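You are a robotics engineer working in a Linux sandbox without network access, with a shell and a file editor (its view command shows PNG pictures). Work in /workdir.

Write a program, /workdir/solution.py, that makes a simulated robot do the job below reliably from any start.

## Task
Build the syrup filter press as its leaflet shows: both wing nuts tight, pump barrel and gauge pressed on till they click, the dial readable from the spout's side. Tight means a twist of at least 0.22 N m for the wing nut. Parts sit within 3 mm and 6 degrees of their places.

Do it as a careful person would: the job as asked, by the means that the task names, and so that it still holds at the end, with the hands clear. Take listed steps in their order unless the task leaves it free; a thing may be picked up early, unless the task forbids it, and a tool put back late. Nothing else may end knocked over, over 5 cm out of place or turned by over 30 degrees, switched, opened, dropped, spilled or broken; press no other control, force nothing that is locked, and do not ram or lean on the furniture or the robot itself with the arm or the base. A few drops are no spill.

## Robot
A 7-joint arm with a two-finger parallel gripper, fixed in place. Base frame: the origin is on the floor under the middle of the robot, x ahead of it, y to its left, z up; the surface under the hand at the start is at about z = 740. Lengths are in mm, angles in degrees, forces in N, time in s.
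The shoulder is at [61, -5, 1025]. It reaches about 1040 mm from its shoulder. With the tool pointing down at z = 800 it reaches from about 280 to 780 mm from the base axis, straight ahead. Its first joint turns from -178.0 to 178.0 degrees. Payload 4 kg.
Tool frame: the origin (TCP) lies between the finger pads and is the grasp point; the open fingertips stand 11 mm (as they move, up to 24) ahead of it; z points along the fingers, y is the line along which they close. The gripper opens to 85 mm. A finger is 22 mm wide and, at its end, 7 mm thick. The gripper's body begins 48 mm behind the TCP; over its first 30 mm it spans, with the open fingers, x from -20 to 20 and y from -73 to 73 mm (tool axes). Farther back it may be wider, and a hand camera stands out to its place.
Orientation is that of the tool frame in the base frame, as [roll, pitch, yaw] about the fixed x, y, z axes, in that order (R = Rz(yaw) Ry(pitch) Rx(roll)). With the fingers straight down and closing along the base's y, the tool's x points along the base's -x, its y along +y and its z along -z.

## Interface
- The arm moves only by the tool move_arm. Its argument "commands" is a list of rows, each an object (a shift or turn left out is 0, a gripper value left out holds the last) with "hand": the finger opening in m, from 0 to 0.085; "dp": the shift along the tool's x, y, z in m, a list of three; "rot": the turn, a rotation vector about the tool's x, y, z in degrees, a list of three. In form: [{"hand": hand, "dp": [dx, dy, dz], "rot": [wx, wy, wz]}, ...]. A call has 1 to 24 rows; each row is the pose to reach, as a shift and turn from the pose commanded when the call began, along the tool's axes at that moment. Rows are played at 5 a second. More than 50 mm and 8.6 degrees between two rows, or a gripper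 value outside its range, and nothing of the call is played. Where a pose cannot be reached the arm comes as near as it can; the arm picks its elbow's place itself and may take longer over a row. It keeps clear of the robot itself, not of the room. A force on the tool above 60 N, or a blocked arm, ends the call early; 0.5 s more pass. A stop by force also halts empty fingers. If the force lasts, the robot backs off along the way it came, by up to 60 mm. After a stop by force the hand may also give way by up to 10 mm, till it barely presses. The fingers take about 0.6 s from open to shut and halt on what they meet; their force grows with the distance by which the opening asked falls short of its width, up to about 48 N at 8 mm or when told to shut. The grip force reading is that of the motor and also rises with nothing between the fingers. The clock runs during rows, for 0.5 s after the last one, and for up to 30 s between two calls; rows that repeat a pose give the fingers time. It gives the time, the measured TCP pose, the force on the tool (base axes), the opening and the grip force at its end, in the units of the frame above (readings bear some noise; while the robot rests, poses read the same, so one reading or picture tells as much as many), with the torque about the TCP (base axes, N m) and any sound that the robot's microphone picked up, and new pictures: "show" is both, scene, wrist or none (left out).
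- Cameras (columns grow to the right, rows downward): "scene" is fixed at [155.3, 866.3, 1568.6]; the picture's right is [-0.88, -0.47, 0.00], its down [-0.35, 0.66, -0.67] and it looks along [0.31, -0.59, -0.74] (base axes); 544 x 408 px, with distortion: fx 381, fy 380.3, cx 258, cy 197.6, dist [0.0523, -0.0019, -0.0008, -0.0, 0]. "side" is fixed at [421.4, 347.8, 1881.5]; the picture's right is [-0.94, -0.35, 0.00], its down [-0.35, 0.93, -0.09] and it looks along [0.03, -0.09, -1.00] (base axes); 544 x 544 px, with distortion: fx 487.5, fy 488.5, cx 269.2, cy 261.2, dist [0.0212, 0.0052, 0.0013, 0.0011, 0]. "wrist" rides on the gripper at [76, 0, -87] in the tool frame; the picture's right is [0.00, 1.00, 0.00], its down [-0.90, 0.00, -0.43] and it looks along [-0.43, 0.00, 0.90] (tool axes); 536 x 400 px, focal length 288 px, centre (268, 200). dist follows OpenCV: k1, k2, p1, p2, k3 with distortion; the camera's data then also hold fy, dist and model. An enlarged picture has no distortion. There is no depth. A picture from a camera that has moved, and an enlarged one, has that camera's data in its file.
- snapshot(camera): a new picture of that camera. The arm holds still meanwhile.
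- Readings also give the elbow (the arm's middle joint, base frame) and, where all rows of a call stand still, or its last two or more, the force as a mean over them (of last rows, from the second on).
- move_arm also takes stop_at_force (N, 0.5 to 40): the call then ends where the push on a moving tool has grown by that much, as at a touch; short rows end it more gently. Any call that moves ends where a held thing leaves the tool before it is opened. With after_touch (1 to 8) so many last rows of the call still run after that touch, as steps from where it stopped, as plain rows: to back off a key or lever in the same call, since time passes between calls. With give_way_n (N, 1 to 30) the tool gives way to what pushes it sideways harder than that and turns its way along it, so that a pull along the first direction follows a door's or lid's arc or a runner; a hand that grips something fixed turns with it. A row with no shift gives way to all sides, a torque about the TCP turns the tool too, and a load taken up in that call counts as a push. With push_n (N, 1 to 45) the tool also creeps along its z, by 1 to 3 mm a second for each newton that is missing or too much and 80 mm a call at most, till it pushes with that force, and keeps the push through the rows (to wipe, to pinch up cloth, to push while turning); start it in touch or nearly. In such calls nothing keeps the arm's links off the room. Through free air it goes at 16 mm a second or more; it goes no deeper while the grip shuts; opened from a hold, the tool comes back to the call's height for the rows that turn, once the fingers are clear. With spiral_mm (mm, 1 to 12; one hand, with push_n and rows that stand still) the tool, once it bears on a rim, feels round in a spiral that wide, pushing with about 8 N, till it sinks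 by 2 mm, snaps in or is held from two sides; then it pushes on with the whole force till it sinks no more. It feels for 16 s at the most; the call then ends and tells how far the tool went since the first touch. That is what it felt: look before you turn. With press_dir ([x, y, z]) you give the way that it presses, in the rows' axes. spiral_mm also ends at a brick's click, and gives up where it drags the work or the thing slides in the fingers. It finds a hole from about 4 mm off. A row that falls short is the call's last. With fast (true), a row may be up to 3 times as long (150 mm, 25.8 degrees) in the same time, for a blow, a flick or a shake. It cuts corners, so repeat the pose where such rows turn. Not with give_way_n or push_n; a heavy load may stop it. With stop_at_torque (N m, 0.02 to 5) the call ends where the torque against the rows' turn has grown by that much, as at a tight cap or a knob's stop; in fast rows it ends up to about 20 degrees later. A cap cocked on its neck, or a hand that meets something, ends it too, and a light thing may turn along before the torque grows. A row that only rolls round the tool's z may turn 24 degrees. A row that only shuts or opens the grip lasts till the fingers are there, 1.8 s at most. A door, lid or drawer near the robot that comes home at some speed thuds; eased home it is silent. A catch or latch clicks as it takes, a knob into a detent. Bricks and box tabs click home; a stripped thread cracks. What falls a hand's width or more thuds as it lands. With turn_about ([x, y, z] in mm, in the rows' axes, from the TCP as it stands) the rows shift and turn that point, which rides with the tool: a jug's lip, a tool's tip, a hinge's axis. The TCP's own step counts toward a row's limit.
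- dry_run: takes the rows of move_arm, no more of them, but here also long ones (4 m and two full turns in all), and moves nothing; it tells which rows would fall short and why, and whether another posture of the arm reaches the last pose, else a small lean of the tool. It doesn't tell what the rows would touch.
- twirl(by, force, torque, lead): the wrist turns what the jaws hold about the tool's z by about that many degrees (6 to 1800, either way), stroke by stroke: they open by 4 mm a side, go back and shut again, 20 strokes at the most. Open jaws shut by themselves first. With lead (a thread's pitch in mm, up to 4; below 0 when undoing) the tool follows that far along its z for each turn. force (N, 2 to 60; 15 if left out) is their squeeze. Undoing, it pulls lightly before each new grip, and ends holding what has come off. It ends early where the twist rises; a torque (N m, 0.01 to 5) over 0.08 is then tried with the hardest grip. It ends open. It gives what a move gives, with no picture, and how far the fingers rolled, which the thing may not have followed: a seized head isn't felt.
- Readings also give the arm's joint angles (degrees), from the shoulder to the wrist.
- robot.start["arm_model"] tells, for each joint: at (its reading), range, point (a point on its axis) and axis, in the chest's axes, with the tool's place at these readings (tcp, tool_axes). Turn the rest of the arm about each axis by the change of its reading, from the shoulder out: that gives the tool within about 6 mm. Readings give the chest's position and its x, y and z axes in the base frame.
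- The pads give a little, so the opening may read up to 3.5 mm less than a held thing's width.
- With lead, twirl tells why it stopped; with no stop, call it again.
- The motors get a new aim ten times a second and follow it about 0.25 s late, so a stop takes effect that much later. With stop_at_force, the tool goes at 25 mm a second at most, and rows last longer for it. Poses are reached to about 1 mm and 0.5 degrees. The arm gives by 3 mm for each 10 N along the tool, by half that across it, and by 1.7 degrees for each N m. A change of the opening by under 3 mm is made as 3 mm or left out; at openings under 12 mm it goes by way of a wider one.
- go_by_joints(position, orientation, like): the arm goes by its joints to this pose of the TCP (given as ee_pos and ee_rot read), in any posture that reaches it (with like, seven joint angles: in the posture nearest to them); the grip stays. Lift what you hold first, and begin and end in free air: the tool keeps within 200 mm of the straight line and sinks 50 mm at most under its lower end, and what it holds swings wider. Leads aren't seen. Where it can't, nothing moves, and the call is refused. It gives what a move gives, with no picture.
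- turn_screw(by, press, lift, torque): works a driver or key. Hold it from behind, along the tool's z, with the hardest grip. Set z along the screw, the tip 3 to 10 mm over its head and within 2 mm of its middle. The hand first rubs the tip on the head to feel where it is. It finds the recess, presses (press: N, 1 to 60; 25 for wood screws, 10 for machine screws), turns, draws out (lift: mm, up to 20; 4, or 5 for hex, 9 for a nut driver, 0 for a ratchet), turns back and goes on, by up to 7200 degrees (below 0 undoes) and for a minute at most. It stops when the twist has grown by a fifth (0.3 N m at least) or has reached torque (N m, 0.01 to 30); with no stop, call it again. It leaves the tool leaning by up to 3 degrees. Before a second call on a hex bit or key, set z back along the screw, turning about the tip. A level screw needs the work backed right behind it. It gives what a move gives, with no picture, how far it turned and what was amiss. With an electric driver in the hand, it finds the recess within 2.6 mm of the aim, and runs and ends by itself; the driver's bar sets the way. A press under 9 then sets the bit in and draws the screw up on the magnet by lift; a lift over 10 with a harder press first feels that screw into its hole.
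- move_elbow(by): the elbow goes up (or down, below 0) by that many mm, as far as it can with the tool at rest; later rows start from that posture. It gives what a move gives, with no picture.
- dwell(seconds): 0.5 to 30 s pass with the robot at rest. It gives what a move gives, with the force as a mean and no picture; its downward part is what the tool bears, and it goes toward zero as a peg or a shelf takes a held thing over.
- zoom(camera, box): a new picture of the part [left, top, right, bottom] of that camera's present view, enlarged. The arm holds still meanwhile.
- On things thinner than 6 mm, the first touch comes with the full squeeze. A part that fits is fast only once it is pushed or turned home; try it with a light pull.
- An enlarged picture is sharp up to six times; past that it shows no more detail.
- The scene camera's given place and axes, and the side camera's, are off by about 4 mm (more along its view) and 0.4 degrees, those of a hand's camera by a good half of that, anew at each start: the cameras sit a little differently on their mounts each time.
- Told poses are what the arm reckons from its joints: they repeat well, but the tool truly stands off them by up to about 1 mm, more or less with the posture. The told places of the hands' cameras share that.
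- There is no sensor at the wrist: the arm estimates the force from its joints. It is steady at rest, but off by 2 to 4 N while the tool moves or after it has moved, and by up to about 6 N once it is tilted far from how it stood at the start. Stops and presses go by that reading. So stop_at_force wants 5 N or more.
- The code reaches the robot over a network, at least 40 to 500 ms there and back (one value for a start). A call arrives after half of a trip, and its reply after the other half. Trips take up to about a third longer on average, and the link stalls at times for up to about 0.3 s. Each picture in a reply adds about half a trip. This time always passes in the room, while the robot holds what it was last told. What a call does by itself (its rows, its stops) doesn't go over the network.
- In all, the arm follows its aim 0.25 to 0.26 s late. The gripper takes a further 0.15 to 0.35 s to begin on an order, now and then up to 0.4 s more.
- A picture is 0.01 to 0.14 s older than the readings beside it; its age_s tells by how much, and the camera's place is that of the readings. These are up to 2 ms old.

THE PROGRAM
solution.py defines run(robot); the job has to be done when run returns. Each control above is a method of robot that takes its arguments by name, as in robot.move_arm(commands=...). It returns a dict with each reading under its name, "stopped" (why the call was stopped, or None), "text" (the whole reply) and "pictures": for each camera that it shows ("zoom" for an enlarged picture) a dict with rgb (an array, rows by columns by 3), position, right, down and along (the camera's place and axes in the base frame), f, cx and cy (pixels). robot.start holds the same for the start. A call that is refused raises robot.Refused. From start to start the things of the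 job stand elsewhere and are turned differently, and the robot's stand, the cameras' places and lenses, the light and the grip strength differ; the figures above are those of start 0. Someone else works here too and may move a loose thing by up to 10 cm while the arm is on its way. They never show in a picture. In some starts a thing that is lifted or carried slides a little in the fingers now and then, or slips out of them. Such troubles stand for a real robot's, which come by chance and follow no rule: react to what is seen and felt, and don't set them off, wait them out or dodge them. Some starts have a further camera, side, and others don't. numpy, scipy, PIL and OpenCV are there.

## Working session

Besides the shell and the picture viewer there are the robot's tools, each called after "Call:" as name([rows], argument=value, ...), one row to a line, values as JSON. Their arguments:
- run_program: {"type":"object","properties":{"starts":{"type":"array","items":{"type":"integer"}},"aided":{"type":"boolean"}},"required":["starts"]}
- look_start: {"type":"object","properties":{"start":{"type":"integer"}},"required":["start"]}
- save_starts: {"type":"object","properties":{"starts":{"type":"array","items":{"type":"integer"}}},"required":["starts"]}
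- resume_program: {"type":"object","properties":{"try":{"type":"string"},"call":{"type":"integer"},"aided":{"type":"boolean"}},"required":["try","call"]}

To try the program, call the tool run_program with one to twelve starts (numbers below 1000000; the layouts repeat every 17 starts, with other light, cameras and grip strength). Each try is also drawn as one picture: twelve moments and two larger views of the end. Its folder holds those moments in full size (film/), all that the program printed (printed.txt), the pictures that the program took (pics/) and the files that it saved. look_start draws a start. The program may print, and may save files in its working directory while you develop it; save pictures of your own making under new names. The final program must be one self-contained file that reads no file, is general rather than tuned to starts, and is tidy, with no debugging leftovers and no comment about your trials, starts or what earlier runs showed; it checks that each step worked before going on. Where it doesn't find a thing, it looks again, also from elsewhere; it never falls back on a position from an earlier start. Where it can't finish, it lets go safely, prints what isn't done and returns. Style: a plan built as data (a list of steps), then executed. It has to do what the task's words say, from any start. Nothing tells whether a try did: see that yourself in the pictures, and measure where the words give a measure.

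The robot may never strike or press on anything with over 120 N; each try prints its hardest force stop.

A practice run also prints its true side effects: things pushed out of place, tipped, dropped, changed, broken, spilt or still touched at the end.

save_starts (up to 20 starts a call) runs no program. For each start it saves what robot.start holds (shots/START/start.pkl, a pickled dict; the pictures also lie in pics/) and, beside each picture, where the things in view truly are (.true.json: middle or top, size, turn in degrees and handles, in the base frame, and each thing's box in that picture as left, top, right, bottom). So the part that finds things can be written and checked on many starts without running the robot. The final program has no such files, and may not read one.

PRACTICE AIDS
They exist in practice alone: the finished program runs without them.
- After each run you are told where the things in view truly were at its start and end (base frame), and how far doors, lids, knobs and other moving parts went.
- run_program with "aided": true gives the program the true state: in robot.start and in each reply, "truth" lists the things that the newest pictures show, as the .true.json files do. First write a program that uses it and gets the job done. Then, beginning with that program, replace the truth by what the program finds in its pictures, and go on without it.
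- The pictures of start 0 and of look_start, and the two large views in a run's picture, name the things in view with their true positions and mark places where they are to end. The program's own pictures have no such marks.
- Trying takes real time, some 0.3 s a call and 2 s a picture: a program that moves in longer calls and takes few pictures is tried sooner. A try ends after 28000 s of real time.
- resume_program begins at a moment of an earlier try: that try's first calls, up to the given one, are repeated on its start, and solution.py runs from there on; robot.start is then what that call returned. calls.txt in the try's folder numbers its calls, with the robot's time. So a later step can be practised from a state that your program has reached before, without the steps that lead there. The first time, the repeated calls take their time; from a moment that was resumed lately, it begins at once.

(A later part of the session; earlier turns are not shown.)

```bash
cd /workdir; cat src/d_pic.py src/e_find.py
```

```text
# ---------------------------------------------------------------- pictures

# Each colour's range of: brightness, red against green, and blue against green; as logarithms, beside the table's.
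COLOURS = {"white": ((0.12, -0.38, 0.32), (2.0, -0.12, 0.68)), "paper": ((-3.0, -0.8, 0.24), (2.0, -0.13, 0.75)),
           "pale": ((-0.3, -0.38, 0.25), (2.0, -0.1, 0.68)), "grey": ((-0.8, -0.38, 0.28), (0.85, -0.1, 0.68)),
           "black": ((-3.0, -0.42, 0.3), (0.0, -0.1, 0.75)), "green": ((-2.0, -0.78, 0.15), (0.8, -0.42, 0.5)),
           "red": ((-3.0, 0.4, -0.1), (0.5, 3.0, 0.8)), "brass": ((-2.0, -0.6, -3.0), (1.0, 0.3, -0.12)),
           "wood": ((-1.0, -0.18, 0.08), (0.8, 0.04, 0.3)), "bare": ((-1.5, -0.2, -0.17), (1.2, 0.14, 0.32))}
NEUTRAL = {"white", "pale", "grey", "black"}
USUAL_BRIGHTNESS = 4.9
EMPTY, HIDDEN, PLAIN = 100, 101, 102


class Picture:
    """A picture of the hand camera. Its screens, as (shape, frame, slack), are the hand and other things in the way."""

    def __init__(self, data, camera, hand=()):
        self.rgb, self.f = data["rgb"], data["f"]
        self.centre, self.size = np.array([data["cx"], data["cy"]]) - 0.5, np.array(self.rgb.shape[1::-1])
        self.camera, self.hand, self.screens = camera, list(hand), list(hand)
        red, green, blue = cv2.split(cv2.GaussianBlur(self.rgb.astype(np.float32), (0, 0), 0.8))
        total = red + green + blue + 60
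        self.tones = cv2.merge([np.log(total), 4 * (red - green) / total, 2 * (red + green - 2 * blue) / total])
        self.hues = np.log(cv2.merge([green + 6, (red + 6) / (green + 6), (blue + 6) / (green + 6)]))
        self.foreign = np.ones_like(red)  # 1 at or next to anything that is not wood

    def balance(self, table):
        """Refers the hues to the table's colour, and to the brightness that wood has in this picture."""
        self.hues[..., 1:] -= table
        wood = np.abs(self.hues[..., 1]) + np.abs(self.hues[..., 2] - 0.05) < 0.2
        self.hues[..., 0] -= np.percentile(self.hues[wood, 0], 60) if wood.mean() > 0.03 else USUAL_BRIGHTNESS
        self.foreign = cv2.dilate(np.float32(~self.coloured("bare")), np.ones((7, 7)))

    def project(self, points):
        local = carry(inverse(self.camera), points)
        return self.centre + self.f * local[..., :2] / np.maximum(local[..., 2:], 1), local[..., 2]

    def ground(self, pixels, level):
        """Where the lines of sight through the pixels meet this level."""
        rays = np.c_[(pixels - self.centre) / self.f, np.ones(len(pixels))] @ self.camera[:3, :3].T
        return self.camera[:3, 3] + rays * (level - self.camera[2, 3]) / np.minimum(rays[:, 2:], -0.05)

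    def coloured(self, colour):
        return cv2.inRange(self.hues, *COLOURS[colour]) > 0

    def paint(self, canvas, points, value):
        """Fills the convex outline of the points."""
        pixels, depth = self.project(points)
        if (depth > 10).any():
            cv2.fillConvexPoly(canvas, cv2.convexHull(np.rint(pixels[depth > 10]).astype(np.int32)), value)

    def drawing(self, shape, frame):
        """Per pixel: the number in COLOURS of the shape's colour there, or one of EMPTY, HIDDEN and PLAIN."""
        canvas, numbers = np.full(self.rgb.shape[:2], EMPTY, np.uint8), {name: n for n, name in enumerate(COLOURS)}
        bodies = [(carry(frame, solid.hull_points), numbers.get(solid.colour, PLAIN)) for solid in shape.solids]
        bodies += [(carry(place, solid.hull_points), HIDDEN) for other, place, _ in self.screens for solid in other.solids]
        for points, value in sorted(bodies, key=lambda body: body[0][:, 2].mean()):
            self.paint(canvas, points, value)
        marked, eye = canvas.copy(), carry(inverse(frame), self.camera[:3, 3])
        for colour, outline, side in shape.marks:
            if side * (eye[2] - outline[0, 2]) > 0:
                self.paint(marked, carry(frame, outline), numbers.get(colour, PLAIN))
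        return np.where(canvas == HIDDEN, canvas, marked)

    def evidence(self, colour):
        """1 where the picture has the colour, -1 where it has not, and 0 where a known thing may account for it."""
        mimics = {None, "paper", colour} | (NEUTRAL if colour in NEUTRAL else set())
        known = np.zeros(self.rgb.shape[:2], np.uint8)
        for shape, frame, _ in self.screens:
            for solid in shape.solids:
                if solid.colour in mimics:
                    self.paint(known, carry(frame, solid.hull_points), 1)
        result = (2 * self.coloured(colour) - 1).astype(np.float32) * (1 - cv2.dilate(known, np.ones((7, 7))))
        result[[0, -1]] = result[:, [0, -1]] = 0
        return result

    def shows(self, points):
        """Which points are inside the picture and not behind a screen."""
        pixels, _ = self.project(points)
        shown = np.all((pixels > 3) & (pixels < self.size - 4), axis=1)
        for shape, frame, slack in self.screens:
            back = inverse(frame)
            shown[shown] = ~shape.hides(carry(back, self.camera[:3, 3]), carry(back, points[shown]), slack)
        return shown


def sample(image, pixels):
    pixels = pixels.astype(np.float32)
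    return cv2.remap(image, pixels[..., 0], pixels[..., 1], cv2.INTER_LINEAR, borderMode=cv2.BORDER_REPLICATE)


# ---------------------------------------------------------------- fitting a shape to the edges in pictures

def nudge(step):
    return pose(step[:3]) @ spin(*step[3:])


def search_lines(shape, frame, picture, offsets):
    """Across each visible edge point: the point, the way across, the strength of the edges met, and the most to expect."""
    points, directions, plainness = shape.outline(carry(inverse(frame), picture.camera[:3, 3]))
    points, directions = carry(frame, points), directions @ frame[:3, :3].T
    sight = unit(points - picture.camera[:3, 3])
    across = np.cross(sight, directions)
    usable = picture.shows(points) & (length(across) > 0.25)
    if not usable.any():
        return np.zeros((0, 3)), np.zeros((0, 3)), np.zeros((0, len(offsets))), np.zeros((0, 1))
    points, across, sight, plainness = points[usable], unit(across[usable]), sight[usable], plainness[usable, None]
    pixels, depth = picture.project(points[:, None] + offsets[:, None] * across[:, None])
    tangent = unit(picture.project(points + np.cross(across, sight))[0] - picture.project(points)[0])[:, None]
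    normal = tangent[..., ::-1] * [1, -1]
    change = sum(sample(picture.tones, pixels + along * tangent + normal)
                 - sample(picture.tones, pixels + along * tangent - normal) for along in (-1.5, 0, 1.5)) / 3
    strength = length(change)
    peak = np.zeros(strength.shape, bool)
    peak[:, 1:-1] = (strength[:, 1:-1] >= strength[:, :-2]) & (strength[:, 1:-1] > strength[:, 2:])
    plausible = 0.25 + 0.75 * sample(picture.foreign, pixels) if shape.unlike_wood else 1
    return points, across, peak * plausible * plainness * strength ** 2 / (strength ** 2 + 0.08 ** 2), plainness


def nearest_peaks(strength, offsets, width):
    """For each place on each line: the edge that draws it most, and how strongly."""
    order = np.argsort(-strength, axis=1)[:, :8]
    places, weights = offsets[order], np.take_along_axis(strength, order, 1)
    pull = weights[:, None] * np.exp(-0.5 * ((offsets[:, None] - places[:, None]) / width) ** 2)
    best = pull.argmax(2)
    return np.take_along_axis(places, best, 1), pull.max(2)


def fit(shape, guess, pictures, doubt, axes=np.eye(4), reach=6.0):
    """The pose near guess whose edges best meet those in the pictures, and the share of edges met.

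    doubt is how far the guess may be off: three shifts and three turns in the given axes.
    """
    doubt = np.maximum(doubt, 1e-3)
    pivot = pose(carry(guess, shape.middle), axes[:3, :3])
    random = np.random.default_rng(0)
    moved, frame, quality = np.zeros(6), guess, 0.0
    fine = max(0.25, 0.7 * min(length(pivot[:3, 3] - picture.camera[:3, 3]) / picture.f for picture in pictures))
    for span, starts, scatter in ((reach, 60, 1.0), (reach / 2, 30, 0.4), (5 * fine, 1, 0), (4 * fine, 1, 0)):
        span = max(span, 4 * fine)
        offsets = np.linspace(-span, span, 81)
        found = [search_lines(shape, frame, picture, offsets) for picture in pictures]
        points, across, strength, expected = map(np.vstack, zip(*found))
        if len(points) < 15:
            return frame, 0.0
        levers = points - pivot[:3, 3] - axes[:3, :3] @ moved[:3]
        slopes = np.hstack([across @ axes[:3, :3], np.radians(np.cross(levers, across) @ axes[:3, :3])])
        steps = random.normal(size=(starts, 6)) * doubt * scatter
        steps[0] = 0
        lines = np.arange(len(points))
        for width in np.geomspace(max(span / 5, fine), max(span / 20, fine), 3):
            places, pull = nearest_peaks(strength, offsets, width)
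            stiffness = 8 * (width / doubt) ** 2
            for _ in range(5):
                spot = np.clip(np.rint((steps @ slopes.T + span) * 40 / span).astype(int), 0, 80)
                weights = pull[lines, spot]
                normal = (weights[:, None] * slopes.T) @ slopes + np.diag(stiffness)
                aim = (weights * places[lines, spot]) @ slopes - stiffness * moved
                steps = np.linalg.solve(normal, aim[..., None])[..., 0]
        best = np.argmax(weights.sum(1) - 4 * (((moved + steps) / doubt) ** 2).sum(1))
        moved, quality = moved + steps[best], weights[best].sum() / expected.sum()
        frame = pivot @ nudge(moved) @ inverse(pivot) @ guess
    return frame, quality


# ---------------------------------------------------------------- finding a thing in pictures

UPRIGHT, LYING, OVERTURNED, ABOUT = np.eye(4), spin(x=90), spin(x=180), spin(z=180)
LEANING = [spin(y=30), spin(x=40)]
ATTITUDES = {"pad": [UPRIGHT, *LEANING], "frame": [UPRIGHT, LYING, *LEANING], "waffle": [UPRIGHT, LYING, *LEANING],
             "head": [UPRIGHT, LYING, *LEANING], "nut": [UPRIGHT, LYING, OVERTURNED, spin(y=53)],
             "gauge": [UPRIGHT, LYING, OVERTURNED, spin(x=56)], "barrel": [UPRIGHT, LYING, OVERTURNED],
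             "plunger": [UPRIGHT, LYING]}
# The turns that leave a thing looking nearly the same.
TWINS = {"stand": [ABOUT], "head": [ABOUT, shift(z=15) @ OVERTURNED, shift(z=15) @ OVERTURNED @ ABOUT]}


def table_hue(pictures):
    """The colour of the table top, which is the yellowest large surface in view."""
    hues = np.vstack([picture.hues[::4, ::4, 1:].reshape(-1, 2) for picture in pictures])
    return np.median(hues[(hues[:, 1] < -0.38) & (hues[:, 0] < 0.35)], axis=0)


def level_axes(frame):
    """Axes with z up and x along the thing's own x, or across its axis if it lies on its side."""
    x = frame[:3, 0] if abs(frame[2, 2]) > 0.85 else np.cross(frame[:3, 2], UP)
    return spin(z=heading(x))


def agreement(shape, frame, pictures):
    """Two shares: of the shape's pixels that have the right colour, and of bare wood around it."""
    right, drawn, bare, around = 30, 60, 1, 1
    for picture in pictures:
        drawing = picture.drawing(shape, frame)
        inner = cv2.erode(drawing, np.ones((3, 3))) == cv2.dilate(drawing, np.ones((3, 3)))
        for number, colour in enumerate(COLOURS):
            pixels = inner & (drawing == number)
            if pixels.any():
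                right += cv2.dilate(np.uint8(picture.coloured(colour)), np.ones((3, 3)))[pixels].sum()
                drawn += pixels.sum()
        own = np.uint8((drawing != EMPTY) & (drawing != HIDDEN))
        band = (cv2.dilate(own, np.ones((21, 21))) > cv2.dilate(own, np.ones((7, 7)))) & (drawing == EMPTY)
        bare, around = bare + picture.coloured("bare")[band].sum(), around + band.sum()
    return right / drawn, bare / around


def share_shown(shape, frame, pictures):
    """How much of the shape, its underside apart, shows in one picture or another."""
    points = carry(frame, shape.skin(20))
    points = points[points[:, 2] > points[:, 2].min() + 4]
    return np.mean(np.any([picture.shows(points) for picture in pictures], axis=0))


def likeness(shape, frame, pictures):
    colours, bare = agreement(shape, frame, pictures)
    return colours ** 3 * min(1, 1.25 * share_shown(shape, frame, pictures)) ** 2 * min(1, 1.25 * bare)


def dial_up(frame, picture):
    """The gauge's pose turned about its axis as its red needle shows, if that does show."""
    turns = np.arange(0, 360, 1.0)
    spokes = np.array([ring(radius, 29.2, count=360) for radius in np.arange(5, 11.5, 0.5)])
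    redness = sample(picture.hues, picture.project(carry(frame, spokes))[0])[..., 1]
    redness = np.median(redness - np.median(redness), axis=0)
    offsets = wrap(turns - turns[redness.argmax()])
    weights = np.maximum(0, redness - redness.max() / 3) * (np.abs(offsets) < 20)
    if redness.max() > 0.12 and angle(frame[:3, 2], picture.camera[:3, 3] - frame[:3, 3]) < 65:
        return frame @ spin(z=turns[redness.argmax()] + np.average(offsets, weights=weights) - NEEDLE)
    return frame


def tray_guesses(plates):
    """The tray poses that put the most of these plates into its slots."""
    if not plates:
        return np.zeros((0, 4, 4))
    frames = np.array([pose([*plate.middle[:2], TABLE]) @ spin(z=heading(plate.frame[:3, 0]) + turn) @ shift(slot, 42)
                       for plate in plates for turn in (90, -90) for slot in (-132, -44, 44, 132)])
    corners = frames[:, :2] @ np.array([[170, 130, 0, 1], [-170, 130, 0, 1]]).T
    same = np.abs(corners[:, None] - corners).max((2, 3)) < 25
    distinct = ~np.tril(same, -1).any(1)
    return frames[distinct & (same.sum(1) >= same.sum(1).max() - 1)]


class Search:
    """Looks for one kind of thing: first by its colours, then by its edges."""

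    def __init__(self, kind, shape, pictures):
        self.kind, self.shape, self.pictures = kind, shape, pictures
        self.random, self.evidence = np.random.default_rng(0), {}
        for picture in pictures:
            maps = {colour: picture.evidence(colour) for colour in self.shape.patches()}
            floor = np.minimum(0, np.max(list(maps.values()), axis=0))  # one of its colours may hide another
            for colour, (_, normals) in self.shape.patches().items():
                blur = 0.4 * np.sqrt(length(normals).mean()) / self.pixel_size(picture)
                self.evidence[picture, colour] = cv2.GaussianBlur(np.maximum(maps[colour], floor), (0, 0), blur)

    def pixel_size(self, picture):
        return (picture.camera[2, 3] - TABLE) / picture.f

    def near(self, place):
        """The pictures that may show a thing at this place."""
        return [picture for picture in self.pictures
                if np.all(np.abs(picture.project(place)[0] - picture.size / 2)
                          < picture.size / 2 + self.shape.radius / self.pixel_size(picture))]

    def blobs(self, allowed):
        """Patches of the thing's colours of about the right size, as (colour, picture, pixel, place)."""
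        found = []
        for (picture, colour), evidence in self.evidence.items():
            _, _, stats, middles = cv2.connectedComponentsWithStats(np.uint8(evidence > 0.2))
            expected = length(self.shape.patches()[colour][1]).sum() / 4
            sizes = stats[1:, cv2.CC_STAT_AREA] * self.pixel_size(picture) ** 2 / expected
            found += [(abs(np.log(size)), colour, picture, pixel, place)
                      for size, pixel, place in zip(sizes, middles[1:], picture.ground(middles[1:], TABLE + 20))
                      if 0.08 < size < 6 and allowed(place)]
        kept = []
        for _, colour, *blob in sorted(found, key=lambda blob: blob[0]):
            others = [other[3] for other in kept if other[0] == colour]
            if len(others) < 12 and all(length(other - blob[2]) > 0.4 * self.shape.radius for other in others):
                kept.append((colour, *blob))
        return kept

    def explained(self, frames, pictures):
        """For each pose, the number of pixels in the right colour, less that in a wrong one."""
        total = np.zeros(len(frames))
        for picture in pictures:
            local = (inverse(picture.camera) @ frames).astype(np.float32)
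            eyes = -np.einsum("nij,ni->nj", local[:, :3, :3], local[:, :3, 3])
            column, row = picture.centre.tolist()
            for colour, (points, normals) in self.shape.patches().items():
                x, y, z = (local[:, :3, :3] @ points.T + local[:, :3, 3:]).transpose(1, 0, 2)
                scale = np.float32(picture.f) / np.maximum(z, 20)
                areas = np.maximum(0, eyes @ normals.T - (points * normals).sum(1)) * scale * scale * scale / picture.f
                values = cv2.remap(self.evidence[picture, colour], column + scale * x, row + scale * y, cv2.INTER_LINEAR)
                total += np.einsum("ij,ij->i", areas, values)
        return total

    def likeliest(self, frames, count):
        return list(frames[np.argsort(-self.explained(frames, self.pictures))[:count]]) if len(frames) else []

    def rough(self, colour, picture, pixel, attitude, pictures):
        """The best pose in this attitude with that colour near the pixel, by colours alone, and what it explains."""
        shape, random = self.shape, self.random
        points, normals = shape.patches()[colour]
        centred = attitude @ pose(-np.average(points, 0, np.maximum(1e-6, normals @ attitude[2, :3])))
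        height = TABLE + 8 * (self.kind in ATTITUDES) - carry(centred, shape.corners)[:, 2].min()
        best = np.array([[*picture.ground(pixel[None], height)[0, :2], 0.0]])
        for count, stray, turn in ((300, 0.2, 360), (160, 0.2, 20), (120, 0.1, 10), (80, 0.05, 5), (60, 0.02, 2)):
            trials = best[random.integers(len(best), size=count)]
            trials = np.vstack([best, trials + random.normal(size=(count, 3)) * [*[stray * shape.radius] * 2, turn]])
            frames = np.tile(np.eye(4), (len(trials), 1, 1))
            frames[:, :3, :3] = Rotation.from_euler("z", trials[:, 2:], degrees=True).as_matrix()
            frames[:, :3, 3] = np.c_[trials[:, :2], np.full(len(trials), height)]
            areas = self.explained(frames @ centred, pictures)
            order = np.argsort(-areas)
            best = trials[order[:count // 20]]
        return frames[order[0]] @ centred, areas[order[0]]

    def guesses(self, allowed):
        """Rough poses that the colours suggest, the most promising first."""
        found = []
        for colour, picture, pixel, place in self.blobs(allowed):
            pictures = self.near(place)
            tries = [self.rough(colour, picture, pixel, attitude, pictures)
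                     for attitude in ATTITUDES.get(self.kind, [UPRIGHT])]
            most = max(area for _, area in tries)
            found += [(likeness(self.shape, frame, pictures) * area / most, frame) for frame, area in tries
                      if area > 0.6 * most > 0 and allowed(carry(frame, self.shape.middle))]
        found.sort(key=lambda guess: -guess[0])
        return [frame for promise, frame in found[:8] if promise > 0.25 * found[0][0]]

    def sharpened(self, frame):
        """The pose fitted to the edges, after its merit."""
        shape, stray = self.shape, np.clip(self.shape.radius / 15, 2, 8)
        pictures, axes = self.near(carry(frame, shape.middle)), level_axes(frame)
        if not pictures:
            return 0.0, frame
        doubt = np.array([stray, stray, 6, 6, 6, 6] if self.kind in ATTITUDES else [stray, stray, 0.5, 0.1, 0.1, 3])
        frame = fit(shape, frame, pictures, doubt, axes, reach=2.5 * stray)[0]
        frame = max((frame @ twin for twin in [UPRIGHT, *TWINS.get(self.kind, [])]),
                    key=lambda twin: agreement(shape, twin, pictures)[0])
        frame, edges = fit(shape, frame, pictures, doubt / 2, axes, reach=stray)
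        return edges * likeness(shape, frame, pictures), frame

    def best(self, guesses):
        """The merit and the pose of the best of these guesses."""
        return max(map(self.sharpened, guesses), key=lambda result: result[0], default=(0.0, None))
```

```bash
cd /workdir; cat src/f_arm.py src/g_plan.py
```

```text
# ---------------------------------------------------------------- the arm

class Arm:
    """The robot's controls, in terms of poses."""

    def __init__(self, robot):
        self.robot, self.reading, self.chain = robot, dict(robot.start), Chain(robot.start)
        self.opening, self.aim, self.hue = self.width, self.tool, None
        first = robot.start["pictures"]["wrist"]
        axes = Rotation.from_matrix(np.transpose([first["right"], first["down"], first["along"]])).as_matrix()
        self.view = Picture(first, pose(first["position"], axes))
        self.mount = inverse(self.tool) @ self.view.camera

    @property
    def tool(self):
        return pose(self.reading["ee_pos"], Rotation.from_euler("xyz", self.reading["ee_rot"], degrees=True).as_matrix())

    @property
    def width(self):
        return float(np.clip(self.reading["width"], 0, 85))

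    @property
    def joints(self):
        return np.array(self.reading["joint angles"])

    @property
    def force(self):
        return np.array(self.reading["contact_force"])

    def call(self, control, **arguments):
        reply = getattr(self.robot, control)(**arguments)
        self.reading.update(reply)
        if control != "zoom":
            self.aim = self.tool
        return reply

    def rows(self, steps, **options):
        """Plays poses given in the present tool frame; returns why the arm stopped early, if it did."""
        commands = [{"hand": self.opening / 1000, "dp": list(step[:3, 3] / 1000), "rot": list(turn_of(step))}
                    for step in steps]
        return self.call("move_arm", commands=commands, **options)["stopped"]

    def move(self, *poses, stride=40.0, rest=2, **options):
        """Goes through the poses in straight lines; returns why the arm stopped early, if it did.

        Half of what the last move missed by is made up for.
        """
        path = [between(self.aim, self.tool, 0.5)]
        for goal in poses:
            last = path[-1]
            count = int(max(length((goal - last)[:3, 3]) / stride, length(turn_of(inverse(last) @ goal)) / 8)) + 1
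            path += [between(last, goal, (row + 1) / count) for row in range(count)]
        path += [path[-1]] * rest
        for first in range(0, len(path) - 1, 24):
            stopped = self.rows(inverse(path[first]) @ np.array(path[first + 1:first + 25]), **options)
            if stopped:
                return stopped
        self.aim = path[-1]
        return None

    def grip(self, opening):
        self.opening = float(np.clip(opening, 0, 85))
        self.rows([np.eye(4)])

    def push(self, force, **options):
        """Presses along the tool with that force for a second."""
        return self.call("move_arm", commands=[{"hand": self.opening / 1000}] * 5, push_n=force, **options)

    def swing(self, joints):
        """Goes to these joint angles along a straight line in joint space."""
        start = self.joints
        pieces = int(abs(joints[0] - start[0]) / 60) + 1
        for aim in np.linspace(start, joints, pieces + 1)[1:]:
            path = self.chain.forward(np.linspace(self.joints, aim, 9))[0]
            orientation = Rotation.from_matrix(path[-1, :3, :3]).as_euler("xyz", degrees=True)
            try:
                stopped = self.call("go_by_joints", position=list(path[-1, :3, 3]), orientation=list(orientation),
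                                    like=list(aim))["stopped"]
            except self.robot.Refused:
                stopped = self.move(*path[1:])
            if stopped:
                raise Trouble(f"the arm was stopped on its way: {stopped}")

    def snap(self, points, load=()):
        """An enlarged picture that takes in these points."""
        self.view.camera = self.tool @ self.mount
        size = self.view.size
        pixels = np.clip(self.view.project(points)[0], 0, size)
        low, high = pixels.min(0) - 14, pixels.max(0) + 14
        half = np.clip(((high - low) / size).max(), 1 / 6, 1) * size / 2
        middle = np.clip((low + high) / 2, half, size - half)
        return self.zoom(np.r_[middle - half, middle + half], load)

    def zoom(self, box, load=()):
        data = self.call("zoom", camera="wrist", box=[float(side) for side in box])["pictures"]["zoom"]
        width = round(self.width)
        picture = Picture(data, self.tool @ self.mount,
                          [(fingers(width), self.tool, 1.0), (hand(width, True), self.tool, 2.0), *load])
        if self.hue is not None:
            picture.balance(self.hue)
        return picture

    def calibrate(self):
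        """Finds how the camera sits on its mount from where it sees the open fingers."""
        pads = finger_pads(85.2)
        pictures = [self.snap(carry(self.tool, solid.corners)) for solid in pads.solids[2:]]
        for picture in pictures:
            picture.screens = []
        seen, quality = fit(pads, self.tool, pictures, [4, 4, 4, 1.5, 1.5, 1.5], self.tool, reach=10)
        if quality > 0.7:
            self.mount = inverse(seen) @ pictures[0].camera
        return quality > 0.7


# ---------------------------------------------------------------- what stands on the table

PLATES = ("pad", "frame", "waffle", "head")
TRAYS = {"pad tray": ("pad",), "plate tray": ("frame", "waffle", "head")}
STOCK = ("stand", *["pad"] * 4, "leaflet", "head", "waffle", "frame", "frame", "plunger", "barrel", "gauge",
         "nut", "nut", *TRAYS)
MISSING, LOOSE, HELD, BUILT = "missing", "loose", "held", "built"


@dataclass(eq=False)
class Thing:
    kind: str
    frame: np.ndarray = None  # where it was last known to be
    state: str = MISSING

    @property
    def shape(self):
        return SHAPES[self.kind]

    @property
    def middle(self):
        return carry(self.frame, self.shape.middle)

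    @property
    def corners(self):
        return carry(self.frame, self.shape.corners)

    @property
    def tilt(self):
        return angle(self.frame[:3, 2], UP)

    @property
    def is_part(self):
        return self.kind in ATTITUDES


class Relief:
    """The height of whatever stands on each square millimetre of the table."""

    def __init__(self, things):
        self.fine = np.full(MAP_SIZE, TABLE, np.float32)
        for thing in things:
            for solid in thing.shape.solids:
                spots = cells(carry(thing.frame, solid.corners))
                patch = tuple(slice(low, high + 1) for low, high in zip(spots.min(0), spots.max(0)))
                places = np.dstack(np.mgrid[patch]) + MAP_CORNER
                self.fine[patch] = np.maximum(self.fine[patch], solid.tops(thing.frame, places))
        self.coarse = cv2.dilate(self.fine, np.ones((13, 13)))

    def gap(self, frames, points, coarse=False):
        """For each frame, the least height of its points above the relief."""
        frames = np.reshape(frames, (-1, 4, 4)).astype(np.float32)
        points = points.astype(np.float32) @ frames[:, :3, :3].transpose(0, 2, 1) + frames[:, None, :3, 3]
        spots = cells(points)
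        return (points[..., 2] - (self.coarse if coarse else self.fine)[spots[..., 0], spots[..., 1]]).min(1)

    def crowding(self, tools, pinch):
        """For each tool pose, a cost for how little room the hand has there; infinite if it has none."""
        room = self.gap(tools, hand(pinch.width + pinch.stroke).skin(12), coarse=True)
        cost = np.where(room > 4, np.maximum(0, 20 - room) / 10, np.inf)
        for margin, penalty in ((0.5, np.inf), (2.0, 3.0), (4.0, 1.0)):
            left = np.flatnonzero(np.isfinite(cost))
            if len(left):
                cost[left[self.gap(tools[left], fingers(pinch.width, pinch.stroke, margin).skin(3)) < 0.3]] += penalty
        return cost


class Scene:
    """What is known of the things on the table, kept up to date from pictures."""

    def __init__(self):
        self.things = [Thing(kind) for kind in STOCK]
        self.stand = self.things[0]

    def all(self, kinds=STOCK, states=(LOOSE, BUILT)):
        return [thing for thing in self.things if thing.kind in kinds and thing.state in states]

    def relief(self, *without):
        """A missing thing still counts where it was last seen."""
        return Relief([thing for thing in self.all(states=(LOOSE, BUILT, MISSING))
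                       if thing.frame is not None and thing not in without])

    def screen(self, pictures, *subjects):
        """Notes in the pictures which other things may hide the subjects."""
        others = [(thing.shape, thing.frame, 0.8) for thing in self.all()
                  if thing not in subjects and thing.kind not in TRAYS]
        for picture in pictures:
            picture.screens = picture.hand + others

    def riders(self, thing):
        return self.all(states=(BUILT,)) if thing is self.stand else []

    def note(self, thing, frame):
        for rider in self.riders(thing):
            rider.frame = frame @ inverse(thing.frame) @ rider.frame
        thing.frame, thing.state = frame, BUILT if thing.state == BUILT else LOOSE

    def whole(self, thing, pictures):
        """The shape of the thing with all that is built onto it; the pictures are made ready to look for that."""
        members = [thing, *self.riders(thing)]
        self.screen(pictures, *members)
        if len(members) == 1:
            return thing.shape
        return joined([(member.shape, levelled(inverse(thing.frame) @ member.frame)) for member in members])

    def search(self, thing, pictures, least, reach=np.inf):
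        """Looks for the thing within reach of its last place; returns whether it was found with that much merit."""
        search = Search(thing.kind, self.whole(thing, pictures), pictures)
        cover = Relief(self.all(("leaflet",))).coarse

        def allowed(place):
            near = thing.frame is None or length((place - thing.middle)[:2]) < reach
            with_stand = self.stand.state == MISSING or length((place - self.stand.middle)[:2]) < 750
            return near and with_stand and 200 < length(place[:2]) < 1100 and cover[tuple(cells(place))] < TABLE + 20

        if thing.kind not in TRAYS:
            guesses = search.guesses(allowed)
        else:
            guesses = search.likeliest(tray_guesses(self.all(TRAYS[thing.kind], (LOOSE,))), 6 * (thing.frame is None))
        if thing.frame is not None:
            falls = np.arange(0, max(1, thing.corners[:, 2].min() - TABLE), 12)
            guesses += [shift(z=-fall) @ thing.frame for fall in falls]
        merit, frame = search.best(guesses)
        log("search", thing.kind, merit, *(() if frame is None else (frame[:3, 3], angle(frame[:3, 2], UP))))
        if merit > least:
            self.note(thing, frame)
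        return merit > least

    def neighbours(self, thing, gap):
        """The loose things that come within that gap of the thing, the nearest first."""
        others = [other for other in self.all(states=(LOOSE,)) if other is not thing]
        points = carry(thing.frame, thing.shape.skin(12))
        gaps = [KDTree(carry(other.frame, other.shape.skin(12))).query(points)[0].min() for other in others]
        return [others[number] for number in np.argsort(gaps) if gaps[number] < gap]

    def measure_around(self, thing, pictures):
        """Measures anew whatever stands close enough to the thing to be in the fingers' way."""
        for other in self.neighbours(thing, 45):
            self.screen(pictures, other)
            if other.kind in TRAYS:
                frame, edges = fit(other.shape, other.frame, pictures, [2, 2, 0.3, 0.1, 0.1, 0.7])
                log("  tray", edges, (frame - other.frame)[:3, 3])
                other.frame = frame if edges > 0.25 else other.frame
            elif other.is_part and share_shown(other.shape, other.frame, pictures) > 0.6:
                self.search(other, pictures, 0.3, reach=30)

    def take_stock(self, pictures, demands, reach=np.inf):
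        """Checks by their colours that the things in view are still there, then looks for the missing ones.

        From round to round, less merit is demanded of them.
        """
        for thing in self.all((*ATTITUDES, "stand"), (LOOSE,)):
            shape = self.whole(thing, pictures)
            if share_shown(shape, thing.frame, pictures) > 0.8 and agreement(shape, thing.frame, pictures)[0] < 0.6:
                log("  gone", thing.kind, agreement(shape, thing.frame, pictures)[0], thing.middle)
                thing.state = MISSING
        for least in demands:
            for thing in self.all(states=(MISSING,)):
                self.search(thing, pictures, least if thing.is_part else demands[-1], reach)

    def measure(self, thing, pictures, doubt, turns=(0,)):
        """Fits the thing near where it is thought to be, trying these turns about its axis."""
        self.screen(pictures, thing)
        frame, merit = refit(thing, [thing.frame @ spin(z=turn) for turn in turns], pictures, doubt,
                             level_axes(thing.frame))
        log("measure", thing.kind, merit, (frame - thing.frame)[:3, 3], turn_of(frame @ inverse(thing.frame)))
        keep(pictures[-1], thing.shape, frame)
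        if merit < 0.2:
            thing.state = MISSING
            raise Trouble(f"the {thing.kind} is not where it was")
        self.note(thing, frame)

    def free_spots(self, thing):
        """A few level places with room around them, between the things that are known to be on the table."""
        heights, ground = self.relief(thing).fine, np.zeros(MAP_SIZE, np.uint8)
        corners = np.vstack([other.corners for other in self.all() if other is not thing])
        cv2.fillConvexPoly(ground, cv2.convexHull(cells(corners)[:, ::-1].copy()), 1)
        uneven = cv2.dilate(heights, np.ones((3, 3))) - heights > 1
        room = cv2.distanceTransform(ground * (heights < TABLE + 8) * ~uneven, cv2.DIST_L2, 5)
        places = np.dstack(np.mgrid[:MAP_SIZE[0], :MAP_SIZE[1]]) + MAP_CORNER
        merit = np.minimum(room, 90) - np.maximum(0, np.abs(length(places) - 570) - 60) / 3
        merit -= length(places - thing.middle[:2]) / 20
        merit[room < min(thing.shape.radius + 12, 50)] = -np.inf
        spots = []
        while len(spots) < 4 and np.isfinite(merit.max()):
            spot = np.unravel_index(merit.argmax(), MAP_SIZE)
            spots.append(np.r_[places[spot], heights[spot]])
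            merit[length(places - places[spot]) < 70] = -np.inf
        return spots

    def resting(self, thing, attitude):
        """Poses at the free spots in which the thing has this attitude, turned every way."""
        x, y, _ = carry(attitude, thing.shape.middle)
        centred = shift(-x, -y, -carry(attitude, thing.shape.corners)[:, 2].min()) @ attitude
        frames = np.reshape([pose(spot) @ spin(z=yaw) @ centred
                             for spot in self.free_spots(thing) for yaw in range(0, 360, 30)], (-1, 4, 4))
        return frames[self.relief(thing).gap(frames, thing.shape.skin(4), coarse=True) > -1]


def refit(thing, guesses, pictures, doubt, axes, reach=6.0):
    """The best fit of the thing near one of the guesses, and its merit."""
    frame, edges = max((fit(thing.shape, guess, pictures, doubt, axes, reach) for guess in guesses),
                       key=lambda result: result[1])
    if thing.kind == "gauge":
        frame = dial_up(frame, pictures[-1])
    return frame, edges * agreement(thing.shape, frame, pictures)[0] ** 2


# ---------------------------------------------------------------- choosing a grip

LIFT = 35.0


@dataclass
class Pinch:
    """A way to take a thing: a point between the fingers, their closing line, and how far the tips pass the point."""
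    point: np.ndarray
    across: np.ndarray
    width: float
    depths: tuple
    cost: float = 0.0
    firm: bool = True  # whether it holds the thing well enough to turn it over or to build it in
    stroke: float = 12.0


def pinches(thing):
    """The ways to take a thing as it stands or lies, in the base frame."""
    frame, lying = thing.frame, 30 < thing.tilt < 150
    x, y, axis = frame[:3, :3].T
    level = unit(np.cross(axis, UP))
    lengthwise = np.cross(UP, level)

    def at(*point):
        return carry(frame, point)

    if thing.kind in PLATES:
        depths = (9.5, 7.0, 4.5, 3.0, 2.0, 1.0) if thing.kind == "pad" else (12.0, 9.0, 5.0, 2.0)
        return [Pinch(at(along, 0, THICKNESS[thing.kind] / 2), y, PLATE_WIDTH, depths, abs(along) / 12)
                for along in (0, -15, 15, -30, 30, -50, 50)]
    if thing.kind == "nut" and not lying:
        return [Pinch(at(0, 0, 17), x, 38, (11.0, 7.0, 4.0), stroke=10)]
    if thing.kind == "nut":
        return [*(Pinch(at(0, 0, z), level, 38, (7.0, 5.0), abs(z - 16) / 3, stroke=8) for z in (16, 11, 21)),
                Pinch(at(0, 0, 11.5), lengthwise, 23, (6.0, 3.0), 1, False, 8),
                Pinch(at(0, 0, 5.5) + 6 * UP, lengthwise, 11, (2.0,), 4, False, 8),
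                *(Pinch(at(side * 13, 0, 24), level, 11, (5.0,), 3, False, 6) for side in (-1, 1))]
    width, heights = {"gauge": (36, (21,)), "barrel": (33, (60, 45)), "plunger": (30, (90,))}[thing.kind]
    if not lying:
        return [Pinch(at(0, 0, z), np.cos(turn) * x + np.sin(turn) * y, width, (14.0, 9.0, 5.0), rank)
                for rank, z in enumerate(heights) for turn in np.radians(np.arange(0, 180, 15))]
    ways = [Pinch(at(0, 0, z), level, width, (12.0, 9.0, 5.0), rank) for rank, z in enumerate(heights)]
    ways += [Pinch(at(0, 0, z), level, width, (3.0, 1.5), 2, False, 8) for z in heights]
    if thing.kind == "plunger":
        return [*ways, Pinch(at(0, 0, 56), level, 24, (7.0, 4.0), 2), Pinch(at(0, 0, 40), level, 8, (6.0,), 1, False)]
    span = thing.shape.corners[:, 2].max()
    return [*ways, Pinch(thing.middle, lengthwise, span, (4.0, -4.0), 3, False, min(8, 85 - span))]


def slant_cost(slant):
    return np.abs(slant) / 15 + (slant / 40) ** 2


def grips(pinch, leans):
    """Tool poses for a pinch, and what each costs."""
    down = -unit(UP - pinch.across * pinch.across[2])
    tools, costs = [], []
    for y in (pinch.across, -pinch.across):
        square = pose(pinch.point, np.transpose([np.cross(y, down), y, down]))
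        for lean in leans:
            for rank, depth in enumerate(pinch.depths):
                tools.append(square @ spin(y=lean) @ shift(z=depth - fingertip(pinch.width)))
                costs.append(pinch.cost + rank + slant_cost(lean))
    return np.array(tools), np.array(costs)


def strain(chain, tools, joints=None):
    """Joint angles for each tool pose, and a cost for being near the arm's limits and far from the given joints."""
    solved, margin = chain.solve(tools)
    margin = np.minimum(margin, solved[:, 3] - 10)
    cost = np.where(margin > 6, np.maximum(0, 25 - margin) / 8, np.inf)
    return solved, cost if joints is None else cost + np.abs(solved - joints).max(1) / 150


def cheapest_end(chain, relief, pinch, ends, joints, costs, seating, least=np.inf):
    """The number of the best tool pose in which to let go, and its total cost; None if none costs under least.

    joints and costs tell for each of these ends where the arm comes from and what getting there has cost.
    For seating a part, the hand has to be nearly upright.
    """
    rise, steepest = (9.0, 32.0) if seating else (0.5, 72.0)
    slants = np.degrees(np.arccos(np.clip(-ends[:, 2, 2], -1, 1)))
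    totals, best = np.where(slants < steepest, costs + slant_cost(slants), np.inf), None
    joints = np.broadcast_to(joints, (len(ends), 7))
    for batch in np.split(np.argsort(totals), np.arange(100, len(ends), 100)):
        batch = batch[totals[batch] < least]
        if len(batch):
            totals[batch] += relief.crowding(shift(z=rise) @ ends[batch], pinch)
            batch = batch[totals[batch] < least]
        if len(batch):
            totals[batch] += strain(chain, ends[batch], joints[batch])[1]
            if totals[batch].min() < least:
                best, least = batch[totals[batch].argmin()], totals[batch].min()
    return best, least


def choose_grip(arm, relief, thing, goals, seating=False, firm=True):
    """The best pinch for taking the thing to one of the goals, with the tool's pose in the thing's frame; or None."""
    best, least = None, np.inf
    leans = (0, -10, 10, -20, 20, -30, 30, -35, 40, *(() if thing.kind in PLATES else (45, 50, 55, 60, 65)))
    for pinch in pinches(thing):
        if pinch.cost > least or firm and not pinch.firm or abs(pinch.across[2]) > 0.8:
            continue
        tools, costs = grips(pinch, leans)
        costs += relief.crowding(tools, pinch)
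        tools, costs = tools[costs < least], costs[costs < least]
        if len(tools) and len(goals):
            joints, extra = strain(arm.chain, tools, arm.joints)
            costs += extra + strain(arm.chain, shift(z=LIFT) @ tools)[1]
            holds = inverse(thing.frame) @ tools
            grip, goal = np.mgrid[:len(tools), :len(goals)].reshape(2, -1)
            end, least = cheapest_end(arm.chain, relief, pinch, goals[goal] @ holds[grip], joints[grip], costs[grip],
                                      seating, least)
            if end is not None:
                best = pinch, holds[grip[end]]
    return best
```

```bash
cd /workdir; cat src/h_hand.py
```

```text
# ---------------------------------------------------------------- handling parts

# The bearings from which the table is surveyed, first and later on, and the two views taken from each.
SURVEYS = [(-48, -24, 0, 24, 48, 72, 94), (-60, -36, -12, 12, 36, 60, 84)]
SURVEY_VIEWS = [(120, 0, 416, 221), (135, 185, 401, 383.5)]


def above(tool, height):
    """The tool pose drawn back from a grip, upward and square to the closing line."""
    return pose(height * unit(UP - tool[:3, 1] * tool[2, 1])) @ tool


class Handler:
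    """Looks at, takes, carries and sets down the things on the table."""

    def __init__(self, robot):
        self.arm, self.scene = Arm(robot), Scene()
        self.held = self.pinch = self.in_hand = None

    # moving

    def go(self, *poses, **options):
        stopped = self.arm.move(*poses, **options)
        if stopped:
            raise Trouble(f"the arm was stopped: {stopped}")

    def body(self):
        """Points all over the hand and its load, in the tool frame."""
        width = round(max(self.arm.width, self.arm.opening))
        load = [carry(self.in_hand, self.held.shape.skin(8))] if self.held else []
        return np.vstack([hand(width).skin(12), fingers(width).skin(8), *load])

    def raised(self, tool, level):
        """The pose lifted till the hand is above the level, drawn in where it would be out of reach; and its joints."""
        tool = shift(z=max(0, level - carry(tool, self.body())[:, 2].min())) @ tool
        inward = unit((self.arm.chain.foot - tool[:3, 3]) * [1, 1, 0])
        options = np.array([pose(step * inward) @ tool for step in (0, 20, 40, 70, 110)])
        joints, cost = strain(self.arm.chain, options)
        best = np.argmin(cost + np.arange(len(options)))
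        return (options[best], joints[best]) if np.isfinite(cost[best]) else (None, None)

    def travel(self, goal):
        """Takes the hand and its load to the goal, over everything in between."""
        arm, relief, body = self.arm, self.scene.relief(), self.body()
        distance, turn = apart(arm.tool, goal)
        shares = np.linspace(0, 1, 25)
        straight = np.array([between(arm.tool, goal, share) for share in shares])
        joints, margin = arm.chain.solve(straight)
        smooth = margin[1:].min() > 2 and np.abs(np.diff([arm.joints, *joints], axis=0)).max() < 60
        clearance = np.minimum(3 + 0.4 * distance * np.minimum(shares, 1 - shares), 20)
        if distance < 400 and turn < 35 and smooth and np.all(relief.gap(straight, body, coarse=True) > clearance):
            return self.go(goal)
        for level in TABLE + np.array([150, 190, 230, 280, 330]):
            (lifted, first), (_, last) = self.raised(arm.tool, level), self.raised(goal, level)
            if first is None:
                lifted, first = arm.tool, arm.joints
            if last is not None and relief.gap(arm.chain.forward(np.linspace(first, last, 60))[0], body, True).min() > 10:
                self.go(lifted, rest=0)
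                arm.swing(last)
                return self.go(goal)
        raise Trouble("there is no free way for the arm")

    def easiest(self, tools, costs, sides):
        """Of the tool poses, the one that is easiest to reach when shifted by these sides; returns it so shifted."""
        arm, relief, body = self.arm, self.scene.relief(), self.body()
        for side in sides:
            shifted = np.array(tools) @ shift(y=side)
            costs = costs + strain(arm.chain, shifted, arm.joints)[1] / len(sides)
            costs[relief.gap(shifted, body, coarse=True) < 8] = np.inf
        if np.isinf(costs.min()):
            raise Trouble("the arm cannot get there")
        return sorted((tools[costs.argmin()] @ shift(y=side) for side in sides), key=lambda tool: apart(tool, arm.tool)[0])

    # looking

    def load(self):
        """The held thing as a screen in pictures."""
        return [(self.held.shape, self.arm.tool @ self.in_hand, 1.5)] if self.held else []

    def snap(self, thing, margin=6.0):
        corners = thing.corners
        return self.arm.snap(corners + margin * unit(corners - thing.middle), self.load())

    def survey(self, bearings):
        """Sweeps the table from high up and takes stock."""
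        arm, pictures = self.arm, []
        if heading(arm.tool[:3, 3]) > np.mean(bearings):
            bearings = bearings[::-1]
        for bearing in bearings:
            self.travel(pose(arm.chain.foot) @ spin(z=bearing) @ downward((560, 0, TABLE + 430), 0, 20))
            pictures += [arm.zoom(box, self.load()) for box in SURVEY_VIEWS]
        if arm.hue is None:
            arm.hue = table_hue(pictures)
            for picture in pictures:
                picture.balance(arm.hue)
        self.scene.take_stock(pictures, (0.45, 0.3, 0.1))
        keep_all(pictures, self.scene)

    def inspect(self, thing, elsewhere):
        """Looks for the thing at its last place from two points close by; returns a picture if it is there.

        With a load in the hand, the two points lie far enough apart to see past that.
        """
        scene, arm = self.scene, self.arm
        distance = 100 + thing.shape.radius / 2 + (80 if thing.state == MISSING or self.held else 0)
        spread = 190 if self.held else 40
        yaws, leans, extras = np.reshape(np.meshgrid(np.arange(0, 360, 30), (0, 20, -20), (0, 60)), (3, -1))
        views = [downward(thing.middle, yaw, lean) @ shift(z=-distance - extra) for yaw, lean, extra in zip(yaws, leans, extras)]
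        alike = np.array([apart(view, arm.tool)[1] < 80 for view in views])
        if not self.held:
            arm.opening = 85
        wides, close_ups = [], []
        for view in self.easiest(views, slant_cost(leans) + extras / 20 + 4 * elsewhere * alike, (-spread, spread)):
            self.travel(view)
            wides.append(arm.zoom([0, 0, *arm.view.size], self.load()))
            if not close_ups or thing.state == MISSING:
                scene.take_stock(wides, (0.4, 0.25), reach=250)
            close_ups.append(self.snap(thing, 12))
        found = scene.search(thing, close_ups, 0.25, reach=40 + thing.shape.radius)
        keep(close_ups[0], thing.shape, thing.frame)
        keep(close_ups[1], thing.shape, thing.frame)
        if not found:
            thing.state = MISSING
        elif length(thing.middle - carry(views[0], (0, 0, distance))) < 50 or not thing.is_part:
            scene.measure_around(thing, wides)
            return close_ups[-1]
        return None

    def locate(self, thing):
        """Finds the thing, wherever it is by now; returns a picture of it from close by."""
        for bearings in (*SURVEYS[::-1], None):
            for count in range(3 if thing.frame is not None else 0):
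                picture = self.inspect(thing, count > 0 and thing.state == MISSING)
                if picture:
                    return picture
            if bearings:
                self.survey(bearings)
        raise Trouble(f"the {thing.kind} was not found")

    def measure_held(self):
        """Measures how the held thing sits in the fingers, in which it may have slid."""
        thing, tool = self.held, self.arm.tool
        thing.frame = tool @ self.in_hand
        pictures = [self.arm.snap(thing.corners + 10 * unit(thing.corners - thing.middle))]
        self.scene.screen(pictures, thing)
        slid = [tool @ spin(y=turn) @ self.in_hand for turn in (0, -10, 10)]
        frame, _ = refit(thing, slid, pictures, [4, 2, 4, 2, 6, 2], tool, reach=10)
        frame, merit = refit(thing, [frame], pictures, [2, 1, 2, 1, 3, 1], tool)
        log("held", thing.kind, merit, (inverse(tool) @ frame - self.in_hand)[:3, 3], turn_of(inverse(tool) @ frame @ inverse(self.in_hand)))
        keep(pictures[0], thing.shape, frame)
        if merit > 0.2:
            thing.frame, self.in_hand = frame, inverse(tool) @ frame
        return merit > 0.2

    # taking and setting down

    def attitudes(self, thing):
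        """The attitudes in which to set the thing down, the most useful first, and whether each needs a firm grip."""
        if thing.tilt < 30:
            return [(UPRIGHT, False)]
        return [(UPRIGHT, True), *[(LYING, True)] * int(thing.tilt > 120), (pose(turn=thing.frame[:3, :3]), False)]

    def plan_grip(self, thing, seats, absent=()):
        """A grip in which the thing can go to one of its seats, or else to a place where it is easier to take."""
        relief = self.scene.relief(thing, *absent)
        grip = choose_grip(self.arm, relief, thing, seats, seating=True) if thing.tilt < 30 else None
        for attitude, firm in self.attitudes(thing):
            grip = grip or choose_grip(self.arm, relief, thing, self.scene.resting(thing, attitude), firm=firm)
        return grip

    def choose_goal(self, goals, seating=False):
        """The best of these poses for the held thing, or None."""
        end, _ = cheapest_end(self.arm.chain, self.scene.relief(), self.pinch, goals @ inverse(self.in_hand),
                              self.arm.joints, 0.0, seating)
        return None if end is None else goals[end]

    def take(self, thing, picture, seats=()):
        """Grips and lifts the thing that the picture shows; returns False if there is no room for that."""
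        arm, pictures = self.arm, [picture]
        for height, doubt in ((95, [3, 3, 3, 3, 3, 4]), (LIFT, [2, 2, 0.7, 1, 1, 3])):
            grip = self.plan_grip(thing, seats)
            if grip is None:
                return False
            pinch, hold = grip
            log("grip", thing.kind, pinch.width, pinch.firm, "slant", angle((thing.frame @ hold)[:3, 2], -UP), hold[:3, 3])
            arm.opening = pinch.width + pinch.stroke
            self.travel(above(thing.frame @ hold, height))
            pictures.append(self.snap(thing))
            self.scene.measure(thing, pictures, doubt)
            pictures.clear()
        tool = thing.frame @ hold
        self.go(above(tool, 18))
        stopped = arm.move(above(tool, 7), stride=4, stop_at_force=10) or arm.move(tool, stride=3, stop_at_force=8)
        log("at grip", why(stopped), (inverse(tool) @ arm.tool)[:3, 3], arm.force)
        if apart(arm.tool, tool)[0] > 3:
            raise Trouble(f"the fingers met something on their way to the {thing.kind}")
        arm.grip(pinch.width - 9)
        log("gripped", arm.width, arm.reading["finger_force"], arm.force)
        if abs(arm.width - pinch.width + 1) > 4:
            arm.grip(pinch.width + pinch.stroke)
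            raise Trouble(f"the fingers missed the {thing.kind}")
        self.held, self.pinch, self.in_hand, thing.state = thing, pinch, inverse(arm.tool) @ thing.frame, HELD
        self.go(above(arm.tool, LIFT), stride=12)
        self.measure_held()
        return True

    def make_room(self, thing):
        """Takes up a loose part that keeps the fingers from the thing."""
        others = [other for other in self.scene.neighbours(thing, 80) if other.is_part]
        for absent in (*([other] for other in others), others):
            if self.plan_grip(thing, (), absent):
                for other in absent:
                    if self.plan_grip(other, ()) and self.take(other, self.locate(other)):
                        return
        raise Trouble(f"there is no room to take the {thing.kind}")

    def bring(self, frame, **options):
        """Moves the held thing straight to this pose; returns why the arm stopped early, if it did."""
        stopped = self.arm.move(frame @ inverse(self.in_hand), **options)
        self.held.frame = self.arm.tool @ self.in_hand
        if self.arm.width < self.arm.opening + 3:
            raise Trouble(f"the {self.held.kind} slipped out of the fingers")
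        return stopped

    def let_go(self, state=LOOSE):
        self.held.frame, self.held.state = self.arm.tool @ self.in_hand, state
        self.held = None
        self.arm.grip(self.pinch.width + self.pinch.stroke)

    def set_down(self):
        """Puts the held thing at a free spot, upright if that can be done."""
        thing = self.held
        goals = (self.choose_goal(self.scene.resting(thing, attitude))
                 for attitude, firm in self.attitudes(thing) if self.pinch.firm or not firm)
        goal = next((goal for goal in goals if goal is not None), None)
        if goal is None:
            raise Trouble(f"there is no room to set the {thing.kind} down")
        self.travel(shift(z=LIFT) @ goal @ inverse(self.in_hand))
        self.measure_held()
        if not self.bring(shift(z=10) @ goal, stride=8, stop_at_force=10):
            stopped = self.bring(shift(z=-5) @ goal, stride=2, stop_at_force=5)
            log("down", why(stopped), (self.arm.tool @ self.in_hand - goal)[:3, 3], self.arm.force, "slant", angle(self.arm.tool[:3, 2], -UP))
        self.let_go()
        self.go(above(self.arm.tool, 12), above(self.arm.tool, 60), stride=12)

    def recover(self):
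        """After a mishap: takes note of a lost load, and draws the hand up into free air."""
        arm = self.arm
        arm.call("dwell", seconds=1.5)
        if self.held and arm.width < arm.opening + 3:
            self.let_go(MISSING)
        elif not self.held and arm.opening < arm.width - 1:
            arm.grip(arm.width + 10)
        rise = np.clip(TABLE + 170 - carry(arm.tool, self.body())[:, 2].min(), 20, 170)
        if arm.move(shift(z=rise) @ arm.tool, stride=5, stop_at_force=20) and self.held:
            self.let_go(MISSING)
            arm.move(shift(z=rise) @ arm.tool, stride=5, stop_at_force=20)
```

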